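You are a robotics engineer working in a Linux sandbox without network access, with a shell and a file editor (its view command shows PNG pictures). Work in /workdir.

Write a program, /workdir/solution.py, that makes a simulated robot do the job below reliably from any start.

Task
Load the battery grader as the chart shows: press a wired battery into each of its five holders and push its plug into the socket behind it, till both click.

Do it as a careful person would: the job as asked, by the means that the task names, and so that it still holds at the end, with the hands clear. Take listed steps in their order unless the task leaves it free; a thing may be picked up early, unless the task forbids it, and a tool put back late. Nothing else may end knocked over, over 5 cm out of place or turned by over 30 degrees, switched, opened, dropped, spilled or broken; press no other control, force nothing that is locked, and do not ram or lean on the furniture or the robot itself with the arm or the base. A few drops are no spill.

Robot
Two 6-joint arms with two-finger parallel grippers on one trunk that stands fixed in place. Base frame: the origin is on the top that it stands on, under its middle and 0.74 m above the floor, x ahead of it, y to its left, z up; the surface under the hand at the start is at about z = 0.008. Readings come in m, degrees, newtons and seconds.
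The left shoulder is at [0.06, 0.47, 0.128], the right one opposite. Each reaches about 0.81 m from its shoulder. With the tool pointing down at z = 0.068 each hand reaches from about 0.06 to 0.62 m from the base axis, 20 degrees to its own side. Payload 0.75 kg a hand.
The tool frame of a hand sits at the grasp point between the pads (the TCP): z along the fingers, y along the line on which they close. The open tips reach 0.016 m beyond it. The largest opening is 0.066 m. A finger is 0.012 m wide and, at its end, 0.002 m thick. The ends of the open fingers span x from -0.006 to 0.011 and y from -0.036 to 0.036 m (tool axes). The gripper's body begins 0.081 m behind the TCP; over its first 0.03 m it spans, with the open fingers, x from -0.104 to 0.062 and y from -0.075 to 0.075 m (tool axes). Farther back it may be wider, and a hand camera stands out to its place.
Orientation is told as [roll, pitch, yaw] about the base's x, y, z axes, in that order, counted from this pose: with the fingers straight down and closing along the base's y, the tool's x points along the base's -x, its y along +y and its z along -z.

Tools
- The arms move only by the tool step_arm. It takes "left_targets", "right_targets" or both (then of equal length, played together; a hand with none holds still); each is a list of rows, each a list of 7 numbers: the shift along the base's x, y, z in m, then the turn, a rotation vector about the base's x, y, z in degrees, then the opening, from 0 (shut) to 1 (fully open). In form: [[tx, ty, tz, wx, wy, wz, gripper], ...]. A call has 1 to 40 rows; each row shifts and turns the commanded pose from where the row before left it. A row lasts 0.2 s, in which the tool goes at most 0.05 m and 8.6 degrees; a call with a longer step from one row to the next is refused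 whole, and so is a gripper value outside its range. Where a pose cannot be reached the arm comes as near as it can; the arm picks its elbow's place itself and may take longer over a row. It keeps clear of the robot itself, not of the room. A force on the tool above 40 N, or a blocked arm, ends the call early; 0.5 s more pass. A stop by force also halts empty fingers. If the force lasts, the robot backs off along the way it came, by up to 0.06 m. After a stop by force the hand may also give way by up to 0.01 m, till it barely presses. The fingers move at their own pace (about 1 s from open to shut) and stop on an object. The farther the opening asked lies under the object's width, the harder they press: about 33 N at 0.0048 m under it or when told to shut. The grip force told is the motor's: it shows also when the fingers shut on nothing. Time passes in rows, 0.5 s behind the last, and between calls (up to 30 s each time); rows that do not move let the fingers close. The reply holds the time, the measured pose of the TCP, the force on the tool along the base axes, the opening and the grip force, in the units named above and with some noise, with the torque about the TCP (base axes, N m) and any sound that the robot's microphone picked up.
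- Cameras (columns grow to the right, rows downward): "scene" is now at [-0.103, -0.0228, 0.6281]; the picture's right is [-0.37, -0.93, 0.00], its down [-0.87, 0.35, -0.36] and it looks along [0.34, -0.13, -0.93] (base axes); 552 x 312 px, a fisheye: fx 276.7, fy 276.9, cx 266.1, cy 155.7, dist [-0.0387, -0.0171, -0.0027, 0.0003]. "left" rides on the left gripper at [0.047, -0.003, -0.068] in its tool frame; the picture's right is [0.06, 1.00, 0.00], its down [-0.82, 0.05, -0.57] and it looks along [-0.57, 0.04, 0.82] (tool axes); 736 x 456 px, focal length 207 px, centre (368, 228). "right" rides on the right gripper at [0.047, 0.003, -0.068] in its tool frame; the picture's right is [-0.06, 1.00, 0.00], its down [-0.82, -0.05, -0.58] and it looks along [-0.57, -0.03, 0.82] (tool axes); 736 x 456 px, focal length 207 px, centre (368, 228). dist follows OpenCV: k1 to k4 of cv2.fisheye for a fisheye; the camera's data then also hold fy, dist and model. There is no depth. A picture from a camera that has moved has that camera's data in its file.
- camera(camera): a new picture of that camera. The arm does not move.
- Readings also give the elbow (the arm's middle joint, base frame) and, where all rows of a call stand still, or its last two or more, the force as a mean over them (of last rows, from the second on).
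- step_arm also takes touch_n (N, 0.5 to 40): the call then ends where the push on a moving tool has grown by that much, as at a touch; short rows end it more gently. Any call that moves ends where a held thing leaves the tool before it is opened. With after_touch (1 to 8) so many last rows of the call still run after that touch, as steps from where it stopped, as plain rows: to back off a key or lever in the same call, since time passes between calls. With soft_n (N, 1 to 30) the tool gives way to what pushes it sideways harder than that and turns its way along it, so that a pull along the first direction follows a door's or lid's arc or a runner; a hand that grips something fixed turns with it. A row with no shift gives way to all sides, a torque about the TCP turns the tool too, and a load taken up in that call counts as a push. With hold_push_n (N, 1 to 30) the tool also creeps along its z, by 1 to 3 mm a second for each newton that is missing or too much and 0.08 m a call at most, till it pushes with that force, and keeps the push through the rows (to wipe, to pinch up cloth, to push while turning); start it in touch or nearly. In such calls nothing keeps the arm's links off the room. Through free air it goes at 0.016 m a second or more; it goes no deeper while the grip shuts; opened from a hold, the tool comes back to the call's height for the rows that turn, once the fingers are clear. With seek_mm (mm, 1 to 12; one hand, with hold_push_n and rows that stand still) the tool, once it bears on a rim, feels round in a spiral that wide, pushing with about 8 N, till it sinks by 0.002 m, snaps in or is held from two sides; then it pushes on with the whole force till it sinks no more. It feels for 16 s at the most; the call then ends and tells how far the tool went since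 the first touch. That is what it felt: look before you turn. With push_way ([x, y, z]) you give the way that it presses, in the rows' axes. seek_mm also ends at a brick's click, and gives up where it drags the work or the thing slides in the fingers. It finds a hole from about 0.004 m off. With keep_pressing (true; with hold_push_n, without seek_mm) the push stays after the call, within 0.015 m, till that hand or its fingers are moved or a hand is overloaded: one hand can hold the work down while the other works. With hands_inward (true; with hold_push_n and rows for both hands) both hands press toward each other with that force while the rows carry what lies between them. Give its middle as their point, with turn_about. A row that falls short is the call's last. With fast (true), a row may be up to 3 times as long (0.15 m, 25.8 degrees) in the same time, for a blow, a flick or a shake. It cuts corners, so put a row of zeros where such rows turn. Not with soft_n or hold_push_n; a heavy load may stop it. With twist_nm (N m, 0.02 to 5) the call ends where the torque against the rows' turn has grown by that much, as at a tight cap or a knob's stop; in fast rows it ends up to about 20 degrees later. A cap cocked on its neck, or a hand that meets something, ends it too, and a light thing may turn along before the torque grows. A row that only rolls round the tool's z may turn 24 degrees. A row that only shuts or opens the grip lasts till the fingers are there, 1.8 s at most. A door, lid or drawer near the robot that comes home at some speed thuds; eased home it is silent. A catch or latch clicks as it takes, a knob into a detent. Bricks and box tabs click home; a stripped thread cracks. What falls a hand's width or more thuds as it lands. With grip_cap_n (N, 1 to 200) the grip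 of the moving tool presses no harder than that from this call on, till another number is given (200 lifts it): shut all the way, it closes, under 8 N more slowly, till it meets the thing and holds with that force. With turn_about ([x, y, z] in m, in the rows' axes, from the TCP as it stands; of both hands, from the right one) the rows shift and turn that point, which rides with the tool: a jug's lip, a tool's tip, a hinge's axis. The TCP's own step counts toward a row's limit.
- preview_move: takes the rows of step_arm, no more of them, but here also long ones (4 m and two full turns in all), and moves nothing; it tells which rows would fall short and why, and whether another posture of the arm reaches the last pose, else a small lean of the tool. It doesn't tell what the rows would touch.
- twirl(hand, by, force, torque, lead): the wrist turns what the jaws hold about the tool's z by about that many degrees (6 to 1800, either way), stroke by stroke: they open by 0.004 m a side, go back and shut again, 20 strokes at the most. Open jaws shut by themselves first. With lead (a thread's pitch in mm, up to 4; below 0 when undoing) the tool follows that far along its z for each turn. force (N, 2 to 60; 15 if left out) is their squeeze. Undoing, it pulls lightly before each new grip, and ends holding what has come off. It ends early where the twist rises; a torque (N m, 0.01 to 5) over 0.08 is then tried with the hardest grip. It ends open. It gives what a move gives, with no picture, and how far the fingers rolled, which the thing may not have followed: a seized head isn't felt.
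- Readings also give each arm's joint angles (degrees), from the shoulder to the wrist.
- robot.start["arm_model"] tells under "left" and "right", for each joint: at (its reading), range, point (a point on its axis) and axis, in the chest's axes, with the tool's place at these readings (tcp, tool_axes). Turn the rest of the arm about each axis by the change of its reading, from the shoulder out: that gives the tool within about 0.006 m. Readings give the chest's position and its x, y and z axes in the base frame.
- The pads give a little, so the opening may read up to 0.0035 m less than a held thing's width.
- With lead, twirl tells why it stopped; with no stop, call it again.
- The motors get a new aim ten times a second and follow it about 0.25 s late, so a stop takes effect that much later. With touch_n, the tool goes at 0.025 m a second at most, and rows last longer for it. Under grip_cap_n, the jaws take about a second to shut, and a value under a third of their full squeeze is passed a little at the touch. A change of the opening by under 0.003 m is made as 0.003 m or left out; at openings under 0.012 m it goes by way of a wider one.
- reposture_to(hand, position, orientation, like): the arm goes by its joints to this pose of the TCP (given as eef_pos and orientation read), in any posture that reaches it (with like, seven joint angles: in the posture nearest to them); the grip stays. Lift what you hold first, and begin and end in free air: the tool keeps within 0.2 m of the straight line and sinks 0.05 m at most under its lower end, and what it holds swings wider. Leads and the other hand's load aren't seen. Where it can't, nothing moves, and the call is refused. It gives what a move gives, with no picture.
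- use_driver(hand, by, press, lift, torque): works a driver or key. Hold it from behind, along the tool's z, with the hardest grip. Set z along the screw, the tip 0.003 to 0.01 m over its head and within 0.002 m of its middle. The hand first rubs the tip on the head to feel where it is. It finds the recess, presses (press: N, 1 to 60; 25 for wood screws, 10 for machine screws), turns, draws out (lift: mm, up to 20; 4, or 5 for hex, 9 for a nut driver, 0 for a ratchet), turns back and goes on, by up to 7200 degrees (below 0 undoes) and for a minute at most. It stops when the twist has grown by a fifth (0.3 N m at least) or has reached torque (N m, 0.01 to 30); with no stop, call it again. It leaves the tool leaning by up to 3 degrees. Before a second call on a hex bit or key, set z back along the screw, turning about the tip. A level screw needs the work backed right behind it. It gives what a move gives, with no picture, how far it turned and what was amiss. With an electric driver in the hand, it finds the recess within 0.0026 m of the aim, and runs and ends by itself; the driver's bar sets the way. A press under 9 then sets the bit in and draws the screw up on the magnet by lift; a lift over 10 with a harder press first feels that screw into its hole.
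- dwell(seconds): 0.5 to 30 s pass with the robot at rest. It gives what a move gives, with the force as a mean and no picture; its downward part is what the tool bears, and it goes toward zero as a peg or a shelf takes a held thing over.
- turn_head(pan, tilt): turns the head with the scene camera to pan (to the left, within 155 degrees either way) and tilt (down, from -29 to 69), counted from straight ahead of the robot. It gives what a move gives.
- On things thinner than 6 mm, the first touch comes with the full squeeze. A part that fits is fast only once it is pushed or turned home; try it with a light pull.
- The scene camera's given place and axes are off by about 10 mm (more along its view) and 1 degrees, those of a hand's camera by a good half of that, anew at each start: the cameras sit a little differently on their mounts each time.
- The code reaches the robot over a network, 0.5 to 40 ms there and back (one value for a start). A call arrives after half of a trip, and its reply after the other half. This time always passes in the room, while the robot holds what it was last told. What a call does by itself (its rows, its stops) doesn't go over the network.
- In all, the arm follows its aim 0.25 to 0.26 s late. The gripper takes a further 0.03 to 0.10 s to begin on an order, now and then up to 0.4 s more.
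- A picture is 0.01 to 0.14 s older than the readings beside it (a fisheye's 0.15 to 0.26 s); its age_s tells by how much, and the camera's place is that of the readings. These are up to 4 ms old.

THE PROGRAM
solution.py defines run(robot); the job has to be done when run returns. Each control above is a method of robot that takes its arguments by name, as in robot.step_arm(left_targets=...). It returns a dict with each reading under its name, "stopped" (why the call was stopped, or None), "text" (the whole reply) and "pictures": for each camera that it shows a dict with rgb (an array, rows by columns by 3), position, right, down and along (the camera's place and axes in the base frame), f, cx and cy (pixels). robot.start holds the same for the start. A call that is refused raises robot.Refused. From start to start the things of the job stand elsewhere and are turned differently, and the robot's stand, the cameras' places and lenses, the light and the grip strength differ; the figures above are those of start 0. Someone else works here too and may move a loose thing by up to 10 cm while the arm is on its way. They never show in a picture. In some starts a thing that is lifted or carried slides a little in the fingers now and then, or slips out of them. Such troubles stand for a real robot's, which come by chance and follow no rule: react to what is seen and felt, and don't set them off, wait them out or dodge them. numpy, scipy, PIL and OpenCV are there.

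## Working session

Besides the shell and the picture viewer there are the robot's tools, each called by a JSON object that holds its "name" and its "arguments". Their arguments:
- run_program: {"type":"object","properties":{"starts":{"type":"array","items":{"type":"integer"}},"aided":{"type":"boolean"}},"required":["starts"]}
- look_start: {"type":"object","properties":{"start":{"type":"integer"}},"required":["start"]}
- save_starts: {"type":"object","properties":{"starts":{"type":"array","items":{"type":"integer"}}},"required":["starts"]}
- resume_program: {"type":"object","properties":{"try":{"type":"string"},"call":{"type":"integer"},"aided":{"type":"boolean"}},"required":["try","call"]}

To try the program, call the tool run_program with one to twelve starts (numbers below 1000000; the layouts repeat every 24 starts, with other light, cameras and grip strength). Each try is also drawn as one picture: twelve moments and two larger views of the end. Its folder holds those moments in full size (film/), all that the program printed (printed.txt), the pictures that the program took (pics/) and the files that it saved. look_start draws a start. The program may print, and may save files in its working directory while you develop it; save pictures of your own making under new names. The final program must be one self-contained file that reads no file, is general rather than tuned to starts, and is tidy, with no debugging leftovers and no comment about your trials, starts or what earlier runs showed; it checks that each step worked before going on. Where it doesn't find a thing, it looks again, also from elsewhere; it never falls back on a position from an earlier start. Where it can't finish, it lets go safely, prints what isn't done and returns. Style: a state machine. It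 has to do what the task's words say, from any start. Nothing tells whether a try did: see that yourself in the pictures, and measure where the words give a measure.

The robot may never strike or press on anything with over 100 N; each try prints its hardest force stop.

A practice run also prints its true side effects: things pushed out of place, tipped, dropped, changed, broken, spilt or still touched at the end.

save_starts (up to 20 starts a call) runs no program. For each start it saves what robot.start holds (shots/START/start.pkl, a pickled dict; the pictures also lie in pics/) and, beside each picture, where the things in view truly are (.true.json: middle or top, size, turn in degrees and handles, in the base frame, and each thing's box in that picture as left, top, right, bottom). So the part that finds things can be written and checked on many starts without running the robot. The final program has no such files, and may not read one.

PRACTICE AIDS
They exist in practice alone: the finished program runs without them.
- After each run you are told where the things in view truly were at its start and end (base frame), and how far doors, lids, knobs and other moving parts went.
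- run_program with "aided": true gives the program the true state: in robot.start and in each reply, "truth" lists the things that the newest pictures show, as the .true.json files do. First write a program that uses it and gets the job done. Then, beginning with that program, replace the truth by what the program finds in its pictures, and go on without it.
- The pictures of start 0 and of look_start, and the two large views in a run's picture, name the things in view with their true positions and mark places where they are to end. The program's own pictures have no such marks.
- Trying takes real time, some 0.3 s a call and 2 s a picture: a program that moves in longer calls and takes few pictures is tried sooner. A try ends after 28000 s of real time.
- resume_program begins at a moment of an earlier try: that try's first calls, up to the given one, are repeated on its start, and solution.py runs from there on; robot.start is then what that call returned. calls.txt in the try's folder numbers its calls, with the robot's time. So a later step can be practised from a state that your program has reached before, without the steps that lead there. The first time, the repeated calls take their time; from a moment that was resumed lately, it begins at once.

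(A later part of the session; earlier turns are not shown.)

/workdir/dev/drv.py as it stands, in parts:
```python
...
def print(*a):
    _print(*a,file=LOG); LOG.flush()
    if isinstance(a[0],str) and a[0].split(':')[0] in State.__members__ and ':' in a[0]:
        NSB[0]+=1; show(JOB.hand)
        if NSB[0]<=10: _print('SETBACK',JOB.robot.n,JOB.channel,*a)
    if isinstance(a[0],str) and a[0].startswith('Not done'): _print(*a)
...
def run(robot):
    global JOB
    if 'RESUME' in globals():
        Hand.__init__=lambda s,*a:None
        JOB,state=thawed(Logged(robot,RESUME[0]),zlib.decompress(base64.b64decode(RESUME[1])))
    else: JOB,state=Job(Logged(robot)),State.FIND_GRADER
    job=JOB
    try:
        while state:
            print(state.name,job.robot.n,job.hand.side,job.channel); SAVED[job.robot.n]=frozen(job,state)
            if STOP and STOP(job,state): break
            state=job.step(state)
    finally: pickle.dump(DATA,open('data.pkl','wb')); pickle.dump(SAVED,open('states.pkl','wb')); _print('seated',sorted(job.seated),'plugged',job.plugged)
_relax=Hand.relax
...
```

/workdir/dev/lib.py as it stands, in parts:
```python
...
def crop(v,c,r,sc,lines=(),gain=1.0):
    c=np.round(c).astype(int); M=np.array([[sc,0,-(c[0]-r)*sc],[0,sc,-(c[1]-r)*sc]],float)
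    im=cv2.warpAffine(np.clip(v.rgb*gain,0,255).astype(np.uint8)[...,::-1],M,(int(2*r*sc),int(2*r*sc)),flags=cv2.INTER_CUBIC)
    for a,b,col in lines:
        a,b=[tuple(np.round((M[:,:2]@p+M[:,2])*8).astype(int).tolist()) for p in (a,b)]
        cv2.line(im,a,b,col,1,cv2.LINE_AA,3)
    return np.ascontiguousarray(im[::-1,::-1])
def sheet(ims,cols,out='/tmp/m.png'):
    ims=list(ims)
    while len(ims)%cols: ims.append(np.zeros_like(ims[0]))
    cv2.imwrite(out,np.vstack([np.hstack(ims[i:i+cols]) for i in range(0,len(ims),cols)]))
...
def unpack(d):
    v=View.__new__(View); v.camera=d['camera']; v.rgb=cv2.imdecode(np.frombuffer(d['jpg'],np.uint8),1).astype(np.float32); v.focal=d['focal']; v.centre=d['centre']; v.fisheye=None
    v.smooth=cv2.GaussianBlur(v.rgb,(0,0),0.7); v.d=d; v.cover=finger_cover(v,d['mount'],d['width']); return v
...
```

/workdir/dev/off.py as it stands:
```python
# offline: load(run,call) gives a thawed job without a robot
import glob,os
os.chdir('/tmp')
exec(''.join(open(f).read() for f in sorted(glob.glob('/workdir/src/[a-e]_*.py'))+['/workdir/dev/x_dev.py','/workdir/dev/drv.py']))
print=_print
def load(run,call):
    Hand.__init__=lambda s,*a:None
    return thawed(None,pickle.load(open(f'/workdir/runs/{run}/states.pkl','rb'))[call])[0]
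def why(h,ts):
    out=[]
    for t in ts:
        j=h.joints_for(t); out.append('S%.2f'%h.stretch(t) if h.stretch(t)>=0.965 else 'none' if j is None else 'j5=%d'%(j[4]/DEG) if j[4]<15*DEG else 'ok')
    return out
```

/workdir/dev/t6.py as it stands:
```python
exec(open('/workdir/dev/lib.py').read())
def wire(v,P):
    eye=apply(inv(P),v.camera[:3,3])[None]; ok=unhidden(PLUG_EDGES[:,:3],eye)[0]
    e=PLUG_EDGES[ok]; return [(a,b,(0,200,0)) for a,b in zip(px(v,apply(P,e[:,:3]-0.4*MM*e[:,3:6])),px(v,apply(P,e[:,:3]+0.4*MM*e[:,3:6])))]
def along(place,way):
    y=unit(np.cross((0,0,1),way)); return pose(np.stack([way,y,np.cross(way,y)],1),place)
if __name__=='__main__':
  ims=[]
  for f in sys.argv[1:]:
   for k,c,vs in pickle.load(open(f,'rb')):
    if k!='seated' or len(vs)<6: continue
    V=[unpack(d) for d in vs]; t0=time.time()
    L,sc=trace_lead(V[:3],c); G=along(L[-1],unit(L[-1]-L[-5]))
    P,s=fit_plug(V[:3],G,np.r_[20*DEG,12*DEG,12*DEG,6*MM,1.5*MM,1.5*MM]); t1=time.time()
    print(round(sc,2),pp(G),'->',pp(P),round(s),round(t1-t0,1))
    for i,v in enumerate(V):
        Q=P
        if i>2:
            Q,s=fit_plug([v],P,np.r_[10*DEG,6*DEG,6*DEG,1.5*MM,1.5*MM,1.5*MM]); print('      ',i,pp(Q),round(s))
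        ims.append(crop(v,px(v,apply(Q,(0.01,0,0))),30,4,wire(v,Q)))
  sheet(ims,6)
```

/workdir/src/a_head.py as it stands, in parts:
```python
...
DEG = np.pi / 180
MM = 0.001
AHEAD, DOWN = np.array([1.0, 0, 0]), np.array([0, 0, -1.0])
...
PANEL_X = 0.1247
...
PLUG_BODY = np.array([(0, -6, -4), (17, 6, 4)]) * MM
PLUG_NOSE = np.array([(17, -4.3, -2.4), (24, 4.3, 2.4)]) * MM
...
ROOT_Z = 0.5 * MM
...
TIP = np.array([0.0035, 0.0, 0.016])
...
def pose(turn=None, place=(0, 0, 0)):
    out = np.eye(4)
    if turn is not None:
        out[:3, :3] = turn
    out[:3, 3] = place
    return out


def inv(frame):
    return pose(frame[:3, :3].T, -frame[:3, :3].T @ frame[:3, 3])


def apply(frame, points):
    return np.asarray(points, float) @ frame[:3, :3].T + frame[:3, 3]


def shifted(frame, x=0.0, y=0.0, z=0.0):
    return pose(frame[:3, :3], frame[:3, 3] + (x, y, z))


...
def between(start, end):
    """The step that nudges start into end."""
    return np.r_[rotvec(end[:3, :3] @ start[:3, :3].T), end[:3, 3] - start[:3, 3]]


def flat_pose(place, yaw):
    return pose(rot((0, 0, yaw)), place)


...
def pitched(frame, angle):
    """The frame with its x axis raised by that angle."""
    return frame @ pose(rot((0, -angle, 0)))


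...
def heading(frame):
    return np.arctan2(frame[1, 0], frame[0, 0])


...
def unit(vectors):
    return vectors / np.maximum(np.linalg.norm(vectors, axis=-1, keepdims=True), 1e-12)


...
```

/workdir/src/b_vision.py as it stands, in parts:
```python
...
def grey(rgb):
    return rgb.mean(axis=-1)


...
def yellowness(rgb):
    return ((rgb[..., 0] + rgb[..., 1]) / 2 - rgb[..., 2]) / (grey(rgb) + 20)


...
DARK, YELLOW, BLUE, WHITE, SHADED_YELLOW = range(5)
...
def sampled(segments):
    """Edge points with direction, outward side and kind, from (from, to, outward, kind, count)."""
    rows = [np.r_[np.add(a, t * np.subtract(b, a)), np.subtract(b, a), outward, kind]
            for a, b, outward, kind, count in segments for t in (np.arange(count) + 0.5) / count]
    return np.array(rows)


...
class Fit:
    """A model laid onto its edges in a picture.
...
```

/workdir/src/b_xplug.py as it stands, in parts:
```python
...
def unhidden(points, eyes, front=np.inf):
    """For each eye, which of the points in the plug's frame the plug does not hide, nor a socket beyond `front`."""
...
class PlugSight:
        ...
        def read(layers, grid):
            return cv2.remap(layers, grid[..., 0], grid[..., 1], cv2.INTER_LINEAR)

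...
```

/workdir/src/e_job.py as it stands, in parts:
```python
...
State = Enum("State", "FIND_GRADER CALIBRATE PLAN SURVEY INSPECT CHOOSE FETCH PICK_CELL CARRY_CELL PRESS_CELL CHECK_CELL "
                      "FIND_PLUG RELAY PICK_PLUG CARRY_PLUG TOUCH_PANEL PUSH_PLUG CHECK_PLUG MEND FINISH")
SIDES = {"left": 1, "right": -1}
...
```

View /tmp/m.png

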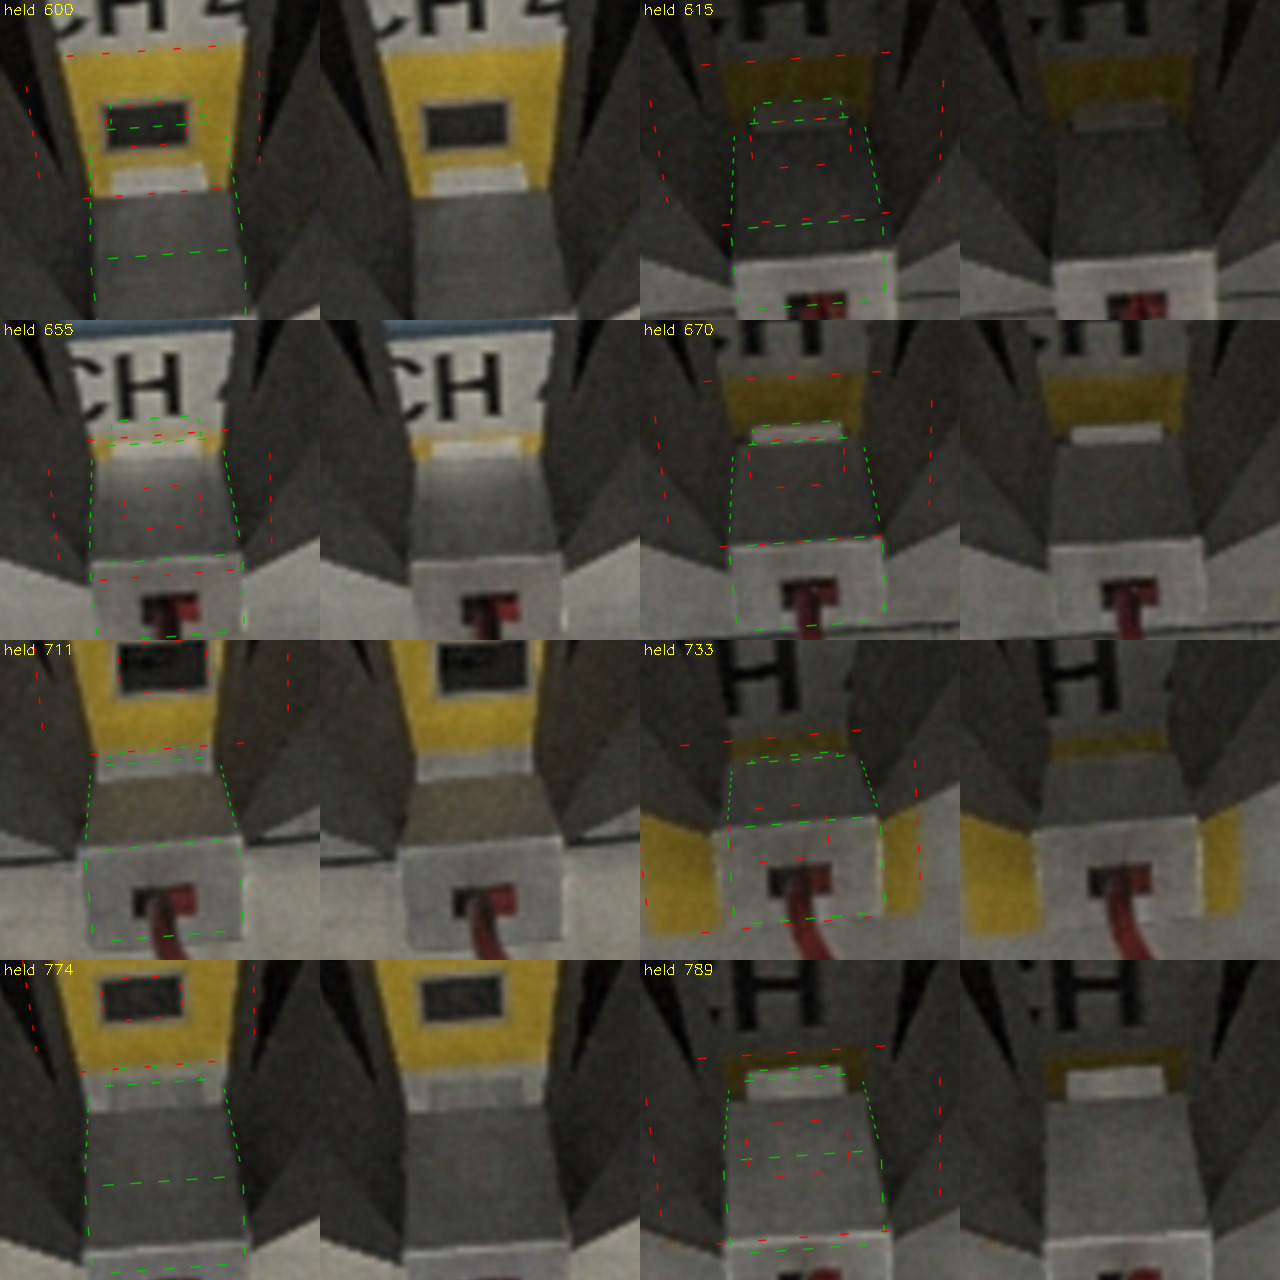

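```bash
cd /workdir; cat > /tmp/st.py <<'E'
import re,glob,numpy as np
rows=[]
for f in sorted(glob.glob('/workdir/runs/0[45]*/log.txt')):
    L=open(f).read().split('\n'); st=None; snap=False
    for l in L:
        m=re.match(r'([A-Z_]+) (\d+) (\w+) (\w+)',l)
        if m: st=m.groups(); snap=False
        elif 'snap' in l: snap=True
        elif st and st[0]=='PUSH_PLUG' and re.match(r'\s+0:\(',l):
            T=[(int(a),*map(float,b.split())) for a,b in re.findall(r'(-?\d+):\(([^|]*)\|',l)]
            d={t[0]:t for t in T}
            if 10 in d: rows.append((snap,d[3][1],d[10][1],d[3][2],d[3][3],f.split('/')[-2],st[1]))
for s in (True,False):
    R=[r for r in rows if r[0]==s]; print(s,len(R))
    print(' x@10',np.sort([r[2] for r in R]))
    if not s:
        for r in R: print(r)
    else: print(' z',np.percentile([r[4] for r in R],[0,5,25,50,75,95,100]),' y',np.percentile([r[3] for r in R],[0,5,25,50,75,95,100]))
E
python3 /tmp/st.py
```

```text
True 47
 x@10 [-7.6 -7.  -6.7 -6.6 -6.6 -6.4 -6.2 -5.9 -5.9 -5.9 -5.8 -5.8 -5.8 -5.7
 -5.7 -5.7 -5.7 -5.6 -5.6 -5.5 -5.5 -5.5 -5.5 -5.5 -5.5 -5.4 -5.4 -5.4
 -5.4 -5.4 -5.3 -5.3 -5.3 -5.3 -5.3 -5.3 -5.2 -5.2 -5.2 -4.9 -4.8 -4.3
 -4.2 -3.7 -3.2 -2.7  0. ]
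 z [-1.6  -0.67 -0.4  -0.1   0.15  0.95  2.1 ]  y [-1.7  -1.34 -0.45  0.4   0.9   1.37  1.7 ]
False 20
 x@10 [-7.7 -7.  -7.  -6.9 -6.8 -6.8 -6.8 -6.7 -6.7 -6.7 -6.7 -6.6 -6.5 -6.4
 -6.4 -6.4 -5.9 -5.9 -5.6 -5.5]
(False, -5.9, -5.9, 1.0, -0.2, '042_start13', '782')
(False, -6.8, -6.7, 0.1, -1.0, '042_start14', '534')
(False, -6.5, -6.4, -1.2, -0.2, '042_start14', '917')
(False, -7.8, -7.7, -0.7, -0.9, '046_start12', '666')
(False, -6.3, -5.6, 0.8, -0.4, '046_start13', '764')
(False, -6.8, -6.4, -1.0, -0.4, '046_start13', '809')
(False, -6.4, -5.9, 0.8, -0.3, '046_start13', '847')
(False, -5.6, -5.5, 0.8, 0.2, '046_start13', '995')
(False, -6.8, -6.8, -0.9, -0.4, '046_start21', '463')
(False, -6.9, -6.9, 0.7, -0.4, '046_start21', '513')
(False, -6.6, -6.7, -0.6, -0.6, '046_start21', '560')
(False, -6.7, -6.8, -0.7, -1.7, '046_start21', '903')
(False, -6.6, -6.6, -0.4, -1.0, '046_start22', '421')
(False, -6.9, -6.8, -0.6, -0.5, '046_start22', '459')
(False, -6.7, -6.7, -0.5, -0.7, '046_start22', '500')
(False, -7.0, -7.0, 1.5, -0.3, '046_start22', '753')
(False, -6.9, -6.7, -1.8, 0.1, '049_start21', '463')
(False, -6.3, -6.4, 1.1, -1.0, '049_start21', '514')
(False, -6.8, -6.5, 0.1, -0.5, '049_start21', '559')
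(False, -7.0, -7.0, -0.2, -1.5, '051_start3', '671')
```

```bash
cd /workdir; cat dev/lib.py; cat > dev/mkheld.py <<'E'
exec(open('/workdir/dev/off.py').read())
out=[]
for f in sorted(glob.glob('/workdir/runs/05*/data.pkl')):
    run=f.split('/')[-2]; D=pickle.load(open(f,'rb')); S=pickle.load(open(f.replace('data','states'),'rb'))
    log=open(f.replace('data.pkl','log.txt')).read()
    carries=[int(n) for n in re.findall(r'^CARRY_PLUG (\d+)',log,re.M)]
    H=[(P,vs[0]) for t,P,vs in D if t=='held' and vs[0]['truth']]
    for c,nx in zip(carries,carries[1:]+[10**9]):
        name,d,hs,side=pickle.loads(S[c])
        if name!='CARRY_PLUG': continue
        pics=[(P,v) for P,v in H if c<=v['n']<nx]
        if pics: out.append((run,c,d['channel'],d['held'],pics))
pickle.dump(out,open('/workdir/dev/held2.pkl','wb')); print(len(out),sum(len(o[4]) for o in out))
print(out[0][4][0][1]['truth'])
E
python3 dev/mkheld.py; ls -la dev/held2.pkl
```

```text
import pickle,sys,time,glob
exec(''.join(open(f).read() for f in sorted(glob.glob('/workdir/src/[a-c]*.py'))))
np.set_printoptions(suppress=True,precision=3,linewidth=190)
def mkview(t):
    v=View.__new__(View); v.camera=t[0]; v.rgb=t[1].astype(np.float32); v.focal=t[2]; v.centre=t[3]; v.fisheye=None
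    v.smooth=cv2.GaussianBlur(v.rgb,(0,0),0.7); v.tool=t[4]; v.width=t[5]; return v
def crop(v,c,r,sc,lines=(),gain=1.0):
    c=np.round(c).astype(int); M=np.array([[sc,0,-(c[0]-r)*sc],[0,sc,-(c[1]-r)*sc]],float)
    im=cv2.warpAffine(np.clip(v.rgb*gain,0,255).astype(np.uint8)[...,::-1],M,(int(2*r*sc),int(2*r*sc)),flags=cv2.INTER_CUBIC)
    for a,b,col in lines:
        a,b=[tuple(np.round((M[:,:2]@p+M[:,2])*8).astype(int).tolist()) for p in (a,b)]
        cv2.line(im,a,b,col,1,cv2.LINE_AA,3)
    return np.ascontiguousarray(im[::-1,::-1])
def sheet(ims,cols,out='/tmp/m.png'):
    ims=list(ims)
    while len(ims)%cols: ims.append(np.zeros_like(ims[0]))
    cv2.imwrite(out,np.vstack([np.hstack(ims[i:i+cols]) for i in range(0,len(ims),cols)]))
import json
def picview(f):
    d=json.load(open(f[:-4]+'.json')); d['rgb']=cv2.imread(f)[...,::-1]; v=View(d); v.camera=v.told; return v
def unpack(d):
    v=View.__new__(View); v.camera=d['camera']; v.rgb=cv2.imdecode(np.frombuffer(d['jpg'],np.uint8),1).astype(np.float32); v.focal=d['focal']; v.centre=d['centre']; v.fisheye=None
    v.smooth=cv2.GaussianBlur(v.rgb,(0,0),0.7); v.d=d; v.cover=finger_cover(v,d['mount'],d['width']); return v
def px(v,P): return v.pixels(apply(inv(v.camera),P))
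def pp(P): return '%s %s'%((P[:3,3]/MM).round(1),Rotation.from_matrix(P[:3,:3]).as_euler('ZYX',degrees=True).round(1))
214 870
[{'name': 'red battery lead', 'centre': [0.336, 0.072, 0.023], 'corners': [[0.335, 0.1, 0.016], [0.312, 0.052, 0.021], [0.359, 0.055, 0.038], [0.337, 0.099, 0.022]], 'top_z': 0.038}, {'name': 'wired battery', 'centre': [0.279, 0.052, 0.021], 'size': [0.018, 0.065, 0.018], 'yaw': -90.0, 'tilt': 0, 'foot_top_z': [0.012, 0.03]}, {'name': 'white lead plug', 'centre': [0.371, 0.055, 0.038], 'size': [0.012, 0.008, 0.024], 'yaw': -90.0, 'tilt': 90, 'foot_top_z': [0.034, 0.043]}, {'name': 'red battery lead', 'centre': [0.372, -0.025, 0.041], 'corners': [[0.311, -0.014, 0.021], [0.429, -0.018, 0.077], [0.429, -0.018, 0.077], [0.311, -0.014, 0.021]], 'top_z': 0.077}, {'name': 'wired battery', 'centre': [0.279, -0.014, 0.021], 'size': [0.018, 0.065, 0.018], 'yaw': -90.0, 'tilt': 0, 'foot_top_z': [0.012, 0.03]}, {'name': 'red battery lead', 'centre': [0.374, -0.069, 0.041], 'corners': [[0.313, -0.08, 0.021], [0.313, -0.08, 0.021], [0.429, -0.073, 0.079], [0.429, -0.073, 0.079]], 'top_z': 0.079}, {'name': 'wired battery', 'centre': [0.281, -0.08, 0.021], 'size': [0.018, 0.065, 0.018], 'yaw': -90.0, 'tilt': 7, 'foot_top_z': [0.011, 0.032]}, {'name': 'wired battery', 'centre': [0.28, -0.146, 0.021], 'size': [0.018, 0.065, 0.018], 'yaw': -90.0, 'tilt': 0, 'foot_top_z': [0.012, 0.03]}, {'name': 'white lead plug', 'centre': [0.442, -0.154, 0.083], 'size': [0.012, 0.008, 0.024], 'yaw': -95.0, 'tilt': 116, 'foot_top_z': [0.073, 0.092]}, {'name': 'red battery lead', 'centre': [0.373, -0.196, 0.04], 'corners': [[0.314, -0.212, 0.021], [0.314, -0.212, 0.021], [0.431, -0.194, 0.074], [0.431, -0.194, 0.074]], 'top_z': 0.074}, {'name': 'wired battery', 'centre': [0.281, -0.212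, 0.021], 'size': [0.018, 0.065, 0.018], 'yaw': -90.0, 'tilt': 9, 'foot_top_z': [0.011, 0.032]}, {'name': 'white lead plug', 'centre': [0.443, -0.192, 0.076], 'size': [0.012, 0.008, 0.024], 'yaw': -82.0, 'tilt': 103, 'foot_top_z': [0.069, 0.083]}, {'name': 'loading chart', 'centre': [0.617, -0.156, 0.133], 'size': [0.42, 0.183, 0.265], 'yaw': -92.0, 'tilt': 0, 'foot_top_z': [0.0, 0.265]}]
-rw-r--r-- 1 agent agent 141808387 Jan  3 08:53 dev/held2.pkl
```

```bash
cd /workdir; cat > dev/t13.py <<'E'
import sys
sys.argv,args=sys.argv[:1],sys.argv[1:]
__name__='x'
exec(open('/workdir/dev/t6.py').read())
H=pickle.load(open('/workdir/dev/held2.pkl','rb'))
def true_plug(P,d):
    m=apply(P,(0.012,0,0)); T=[t for t in d['truth'] if 'plug' in t['name']]
    if not T: return None
    t=min(T,key=lambda t:np.linalg.norm(apply(d['stand'],t['centre'])-m)); w=apply(d['stand'],t['centre'])
    if np.linalg.norm(w-m)>0.025: return None
    return pitched(flat_pose(w,heading(P)),(t['tilt']-90)*DEG)@pose(None,(-0.012,0,0))
off={}
for run,c,ch,held,pics in H:
    for P,d in pics[1:]:
        T=true_plug(P,d)
        if T is not None:
            e=max(apply(T,(0.024,0,s*0.0024))[0] for s in(1,-1))
            off.setdefault((run,d['side']),[]).append((e-PANEL_X,(T-P)[1,3],0.0005))
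off={k:np.median(v,axis=0) for k,v in off.items()}
def truth_held(run,P,d):
    T=true_plug(P,d)
    return None if T is None or (run,d['side']) not in off else inv(d['tool'])@shifted(T,*-off[run,d['side']])
def err(T,h):
    E=inv(T)@h; return np.r_[(apply(E,(0.012,0,0))-(0.012,0,0))[[0,2]]/MM,np.arcsin(E[2,0])/DEG]
if args and args[0]=='prior':
    print({k:(v/MM).round(1) for k,v in off.items()})
    E=[]
    for run,c,ch,held,pics in H:
        T=truth_held(run,*pics[0])
        if T is not None:
            E.append(err(T,held))
            if np.abs(E[-1]/(4,4,16)).max()>1: print(run,c,E[-1].round(1),(apply(inv(T),TIP)/MM).round(1))
    print(np.percentile(E,[0,2,10,25,50,75,90,98,100],axis=0).round(1))
E
python3 dev/t13.py prior
```

```text
{('050_start11', 'left'): array([-1.5, -1.2,  0.5]), ('050_start11', 'right'): array([-3.6,  9.4,  0.5]), ('050_start13', 'right'): array([  7.3, -11. ,   0.5]), ('050_start13', 'left'): array([ 0.5, -1. ,  0.5]), ('050_start17', 'left'): array([5.5, 1.8, 0.5]), ('050_start17', 'right'): array([ 5.2, -3.8,  0.5]), ('050_start21', 'left'): array([-0.1,  1.3,  0.5]), ('050_start21', 'right'): array([-1.6,  0.3,  0.5]), ('050_start22', 'right'): array([12.1, -3.6,  0.5]), ('050_start22', 'left'): array([10.8, -1.9,  0.5]), ('050_start3', 'left'): array([9.7, 1.1, 0.5]), ('050_start3', 'right'): array([1.9, 4. , 0.5]), ('050_start4', 'left'): array([0.1, 7.5, 0.5]), ('050_start4', 'right'): array([ 8.8, -3.2,  0.5]), ('050_start6', 'left'): array([ 0.9, -0.7,  0.5]), ('050_start6', 'right'): array([-8.2,  3.5,  0.5]), ('051_start3', 'left'): array([9.7, 1.2, 0.5]), ('051_start3', 'right'): array([1.1, 4. , 0.5])}
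050_start13 3166 [-4.8 -0.3 -9.1] [ 2.4  0.1 -2.8]
050_start17 568 [-2.4 -3.6 36. ] [ 9.7 -0.3 -8.7]
050_start17 1148 [  5.2  -1.4 -10.3] [11.7 -0.  -1.9]
050_start17 2781 [ 0.1  6.5 29.5] [11.2  0.  -0.1]
050_start22 700 [-0.5  5.9 25.7] [11.3 -0.5  1.2]
050_start22 2153 [ 4.4  0.8 -9.2] [12.5 -0.8 -2.2]
050_start22 3034 [-5.7 -2.8 -4.5] [-1.   0.8 -4.9]
050_start22 3112 [-4.5 -1.4 -2.4] [ 3.3  0.4 -2.7]
050_start3 1106 [7.4 1.9 6.6] [14.2 -0.2 -3.8]
050_start3 2533 [-4.4 -0.7 -2.4] [6.6 0.2 0.8]
050_start3 3112 [-4.5  0.4 -0.9] [6.3 0.6 0.3]
050_start4 609 [  3.1  -6.  -10.6] [11.3  0.4 -9.1]
050_start6 1251 [  4.6 -11.6   5.5] [ 14.4   0.3 -16. ]
051_start3 596 [6.2 0.8 2.1] [14.4  0.7 -4.4]
051_start3 770 [ 6.7 -0.2  0.9] [16.3  1.  -5.2]
[[ -5.7 -11.6 -15.8]
 [ -4.3  -3.1 -10.6]
 [ -2.3  -2.1  -7.6]
 [ -1.1  -1.2  -3.4]
 [  0.1  -0.3  -1.9]
 [  1.3   0.6  -0.1]
 [  2.1   1.8   1.9]
 [  4.5   2.9  11. ]
 [  7.4   6.5  36. ]]
```

```bash
cd /workdir; cat >> dev/t13.py <<'E'
def outline2(eye):
    (long, wide, high), corner = PLUG_BODY[1], PLUG_NOSE[1]
    if not unhidden(corner[None] * (1, 0, 1), eye[None]).all():
        corner = np.array([long, corner[1], high])
    tip = corner * (1, -0.75, 1), corner * (1, 0.75, 1), DOWN
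    segments = [(*tip, SHADED_YELLOW, 12), (*tip, DARK, 6), ((0, -1.6 * MM, ROOT_Z), (0, 1.6 * MM, ROOT_Z), -DOWN, DARK, ROOTN)]
    for side in (1, -1):
        segments += [((0, side * wide, -0.4 * high), (0, side * wide, 0.8 * high), (0, side, 0), WHITE, 5),
                     ((long, side * 0.83 * wide, high), (long, side * 0.89 * wide, high), DOWN, SHADED_YELLOW, 2)]
    return sampled(segments)
ROOTN=6
SP=[1 * DEG, 4 * DEG, 1 * DEG, 1 * MM, 0.5 * MM, 1.5 * MM]
def old(v,d,held):
    guesses = [pitched(held, pitch * DEG) @ pose(None, (0, 0, z * MM)) for z, pitch in product((0, 2.5, -2.5), (0, 8, -8))]
    return max([Fit(v, held_plug_outline, d['mount'], g, SP, (5, 3, 2), PLUG_BODY.mean(axis=0)) for g in guesses],key=lambda f:f.count//3)
def new(v,d,held,pen=(1,1)):
    G=list(product((0, 1, -1, 2, -2), (0, 1, -1,2,-2,-3)))
    guesses = [pitched(held, 8*p * DEG) @ pose(None, (2*z*MM, 0, 1.5*z * MM)) for z, p in G]
    F=[Fit(v, outline2, d['mount'], g, SP, (5, 3, 2), PLUG_BODY.mean(axis=0)) for g in guesses]
    def score(f):
        s=between(held,f.pose); return f.count-pen[0]*np.linalg.norm(s[3:])/(2.5*MM)-pen[1]*np.linalg.norm(s[:3])/(8*DEG)
    return max(F,key=score)
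T0=EDGE_TESTS
T1=T0[:4]+(lambda inside, outside: (yellowness(inside) > np.maximum(yellowness(outside), 0.12) + 0.15)&(grey(outside)>0.6*grey(inside)),)
if args and args[0]=='cmp':
    R=[]
    for run,c,ch,held,pics in H[int(args[1])::int(args[2])]:
        if len(pics)<2: continue
        T=truth_held(run,*pics[1])
        if T is None: continue
        V=[unpack(d) for P,d in pics[:2]]; row=[]
        for f,EDGE_TESTS in ((old,T0),(new,T1)):
            h=held
            for v in V: fit=f(v,v.d,h); h=fit.pose
            row+=[*err(T,h),np.count_nonzero(fit.matched[:,9]==SHADED_YELLOW),fit.count]
        R.append(row)
        if max(abs(row[2]),abs(row[7]))>7 or row[8]<8: print(run,c,np.round(row,1),flush=True)
    R=np.array(R); print(len(R)); print(np.percentile(R,[0,2,10,50,90,98,100],axis=0).round(1))
E
time (python3 dev/t13.py cmp 0 2 > /tmp/a.txt & python3 dev/t13.py cmp 1 2 > /tmp/b.txt; wait); cat /tmp/a.txt /tmp/b.txt
```

```text
050_start13 1527 [ 2.3 -2.5 -2.2  7.  18.   2.4 -2.5 -1.9  6.  17. ]
050_start17 568 [-1.9 -3.7 35.1 14.  26.  -1.9 -3.3 32.8 12.  22. ]
050_start17 2781 [ 1.1  2.1 16.1 14.  29.   2.2  2.  16.4 12.  27. ]
050_start21 515 [ 0.6  0.2  0.8  8.  15.   1.4 -0.2  0.5  6.  14. ]
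050_start21 2100 [  4.3  -0.4 -16.3  14.   21.    0.2   0.5  -2.6  16.   32. ]
050_start21 2787 [-0.7  1.8 -1.1  5.  13.  -1.8  2.5 -1.7  6.  14. ]
050_start22 1387 [-0.2  2.1  0.4  9.  19.   0.4  1.6  0.2  7.  17. ]
050_start22 1623 [-0.1 -0.6 -0.9  8.  18.  -1.2 -0.  -1.8  5.  16. ]
050_start3 1106 [  5.8  -2.8   1.3  14.   25.    7.7  -0.4 -17.1  12.   22. ]
050_start4 687 [-2.4  3.4 -8.7 14.  31.   2.1  0.9 -7.2 16.  34. ]
050_start6 1734 [  1.2   0.    1.4  14.   22.    9.9  -0.6 -17.6  15.   34. ]
050_start6 3307 [-3.8  2.7 -1.9 14.  27.  -1.2  2.7 -7.2 16.  30. ]
050_start6 3508 [  0.3   6.5 -19.7  14.   33.    2.    2.6  -7.7  15.   30. ]
051_start3 596 [  5.5  -2.   -6.1  14.   17.    7.   -1.8 -12.   16.   22. ]
051_start3 770 [  6.4  -0.8 -14.6  14.   31.   10.4  -2.2 -20.8  12.   28. ]
107
[[ -3.8  -3.7 -19.7   5.   13.   -2.9  -3.3 -20.8   5.   14. ]
 [ -3.   -2.5 -13.9   7.1  15.2  -1.8  -2.2 -16.5   6.   16. ]
 [ -1.1  -1.5  -1.8  14.   24.6  -0.9  -1.6  -2.   12.   24.8]
 [  0.5   0.   -0.7  14.   34.    0.8   0.   -0.7  14.   34. ]
 [  2.4   2.    0.4  14.   38.    2.6   1.7   0.5  16.   38. ]
 [  5.4   3.4   3.5  14.   38.    7.6   2.7   3.5  16.   38. ]
 [  6.4   6.5  35.1  14.   38.   10.4   3.1  32.8  16.   38. ]]
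050_start11 1767 [-0.8  1.6  0.   6.  18.   1.3  0.1 -0.1  4.  18. ]
050_start13 2469 [ 0.3 -1.1  0.5  8.  22.   0.  -0.8  0.5  6.  18. ]
050_start13 2695 [-0.6 -1.8 -0.7  7.  18.  -1.7 -1.  -1.7  7.  18. ]
050_start17 481 [ 0.5 -0.7 -4.6  6.  19.   1.1 -1.6 -6.4  4.  15. ]
050_start17 1148 [  6.   -3.3 -21.6   0.   16.   13.4  -6.5 -46.6   0.   18. ]
050_start17 2029 [ 0.8 -0.7 -0.7  5.  15.   1.  -1.  -0.1  5.  13. ]
050_start21 1975 [-3.4  2.9 -2.1  8.  19.  -3.2  2.7 -2.1  7.  18. ]
050_start3 1944 [ 0.8 -0.6 -0.6  5.  15.   3.4 -1.6  1.2  3.  15. ]
050_start6 2599 [ -0.5   0.3  -1.6  14.   30.    4.2   1.4 -23.4  13.   30. ]
105
[[ -3.4  -3.3 -21.6   0.   15.   -3.2  -6.5 -46.6   0.   13. ]
 [ -2.7  -1.8  -3.5   5.1  16.   -1.8  -2.2  -6.2   4.   15. ]
 [ -0.9  -1.5  -1.9   8.4  21.4  -1.1  -1.5  -1.8   8.4  18. ]
 [  0.7  -0.   -0.7  14.   33.    0.8  -0.   -0.7  14.   32. ]
 [  2.4   1.9   0.2  14.   38.    2.8   1.8   0.3  16.   36.6]
 [  2.9   2.8   0.9  14.   38.    4.    2.5   1.2  16.   38. ]
 [  6.    3.3   3.5  14.   38.   13.4   3.3   4.   16.   38. ]]
real	1m2.196s
user	2m0.060s
sys	0m0.506s
```

```bash
cd /workdir; cat >> dev/t13.py <<'E'
def pic(v,Q,fit=None,label=''):
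    L=[]
    if fit is not None:
        E=fit.matched; u=unit(E[:,3:6])*0.2*MM; W=v.d['tool']@fit.pose
        L=[(a,b,(0,255,0)) for a,b in zip(px(v,apply(W,E[:,:3]-u)),px(v,apply(W,E[:,:3]+u)))]
    im=crop(v,px(v,apply(Q,(0.008,0,0.001))),40,3.2,L,1.5); cv2.putText(im,label,(3,12),0,0.4,(0,255,255)); return im
if args and args[0]=='show':
    ims=[]; EDGE_TESTS=T1
    for run,c,ch,held,pics in H:
        if '%s:%d'%(run.split('start')[1],c) in args[1:]:
            h=held
            for P,d in pics[:2]:
                v=unpack(d); v.camera=d['tool']@d['mount']; fit=new(v,d,h); h=fit.pose; T=truth_held(run,P,d)
                ims.append(pic(v,d['tool']@(h if T is None else T),fit,'%s:%d %s'%(run[9:],c,'' if T is None else err(T,h).round())))
    sheet(ims,6)
E
python3 dev/t13.py show 17:568 17:2781 21:2100 3:1106 4:687 6:1734 6:3508 3:596 3:770 17:1148 6:2599 21:515 3:1944 17:2029 6:3307
```

```text
(no output)
```

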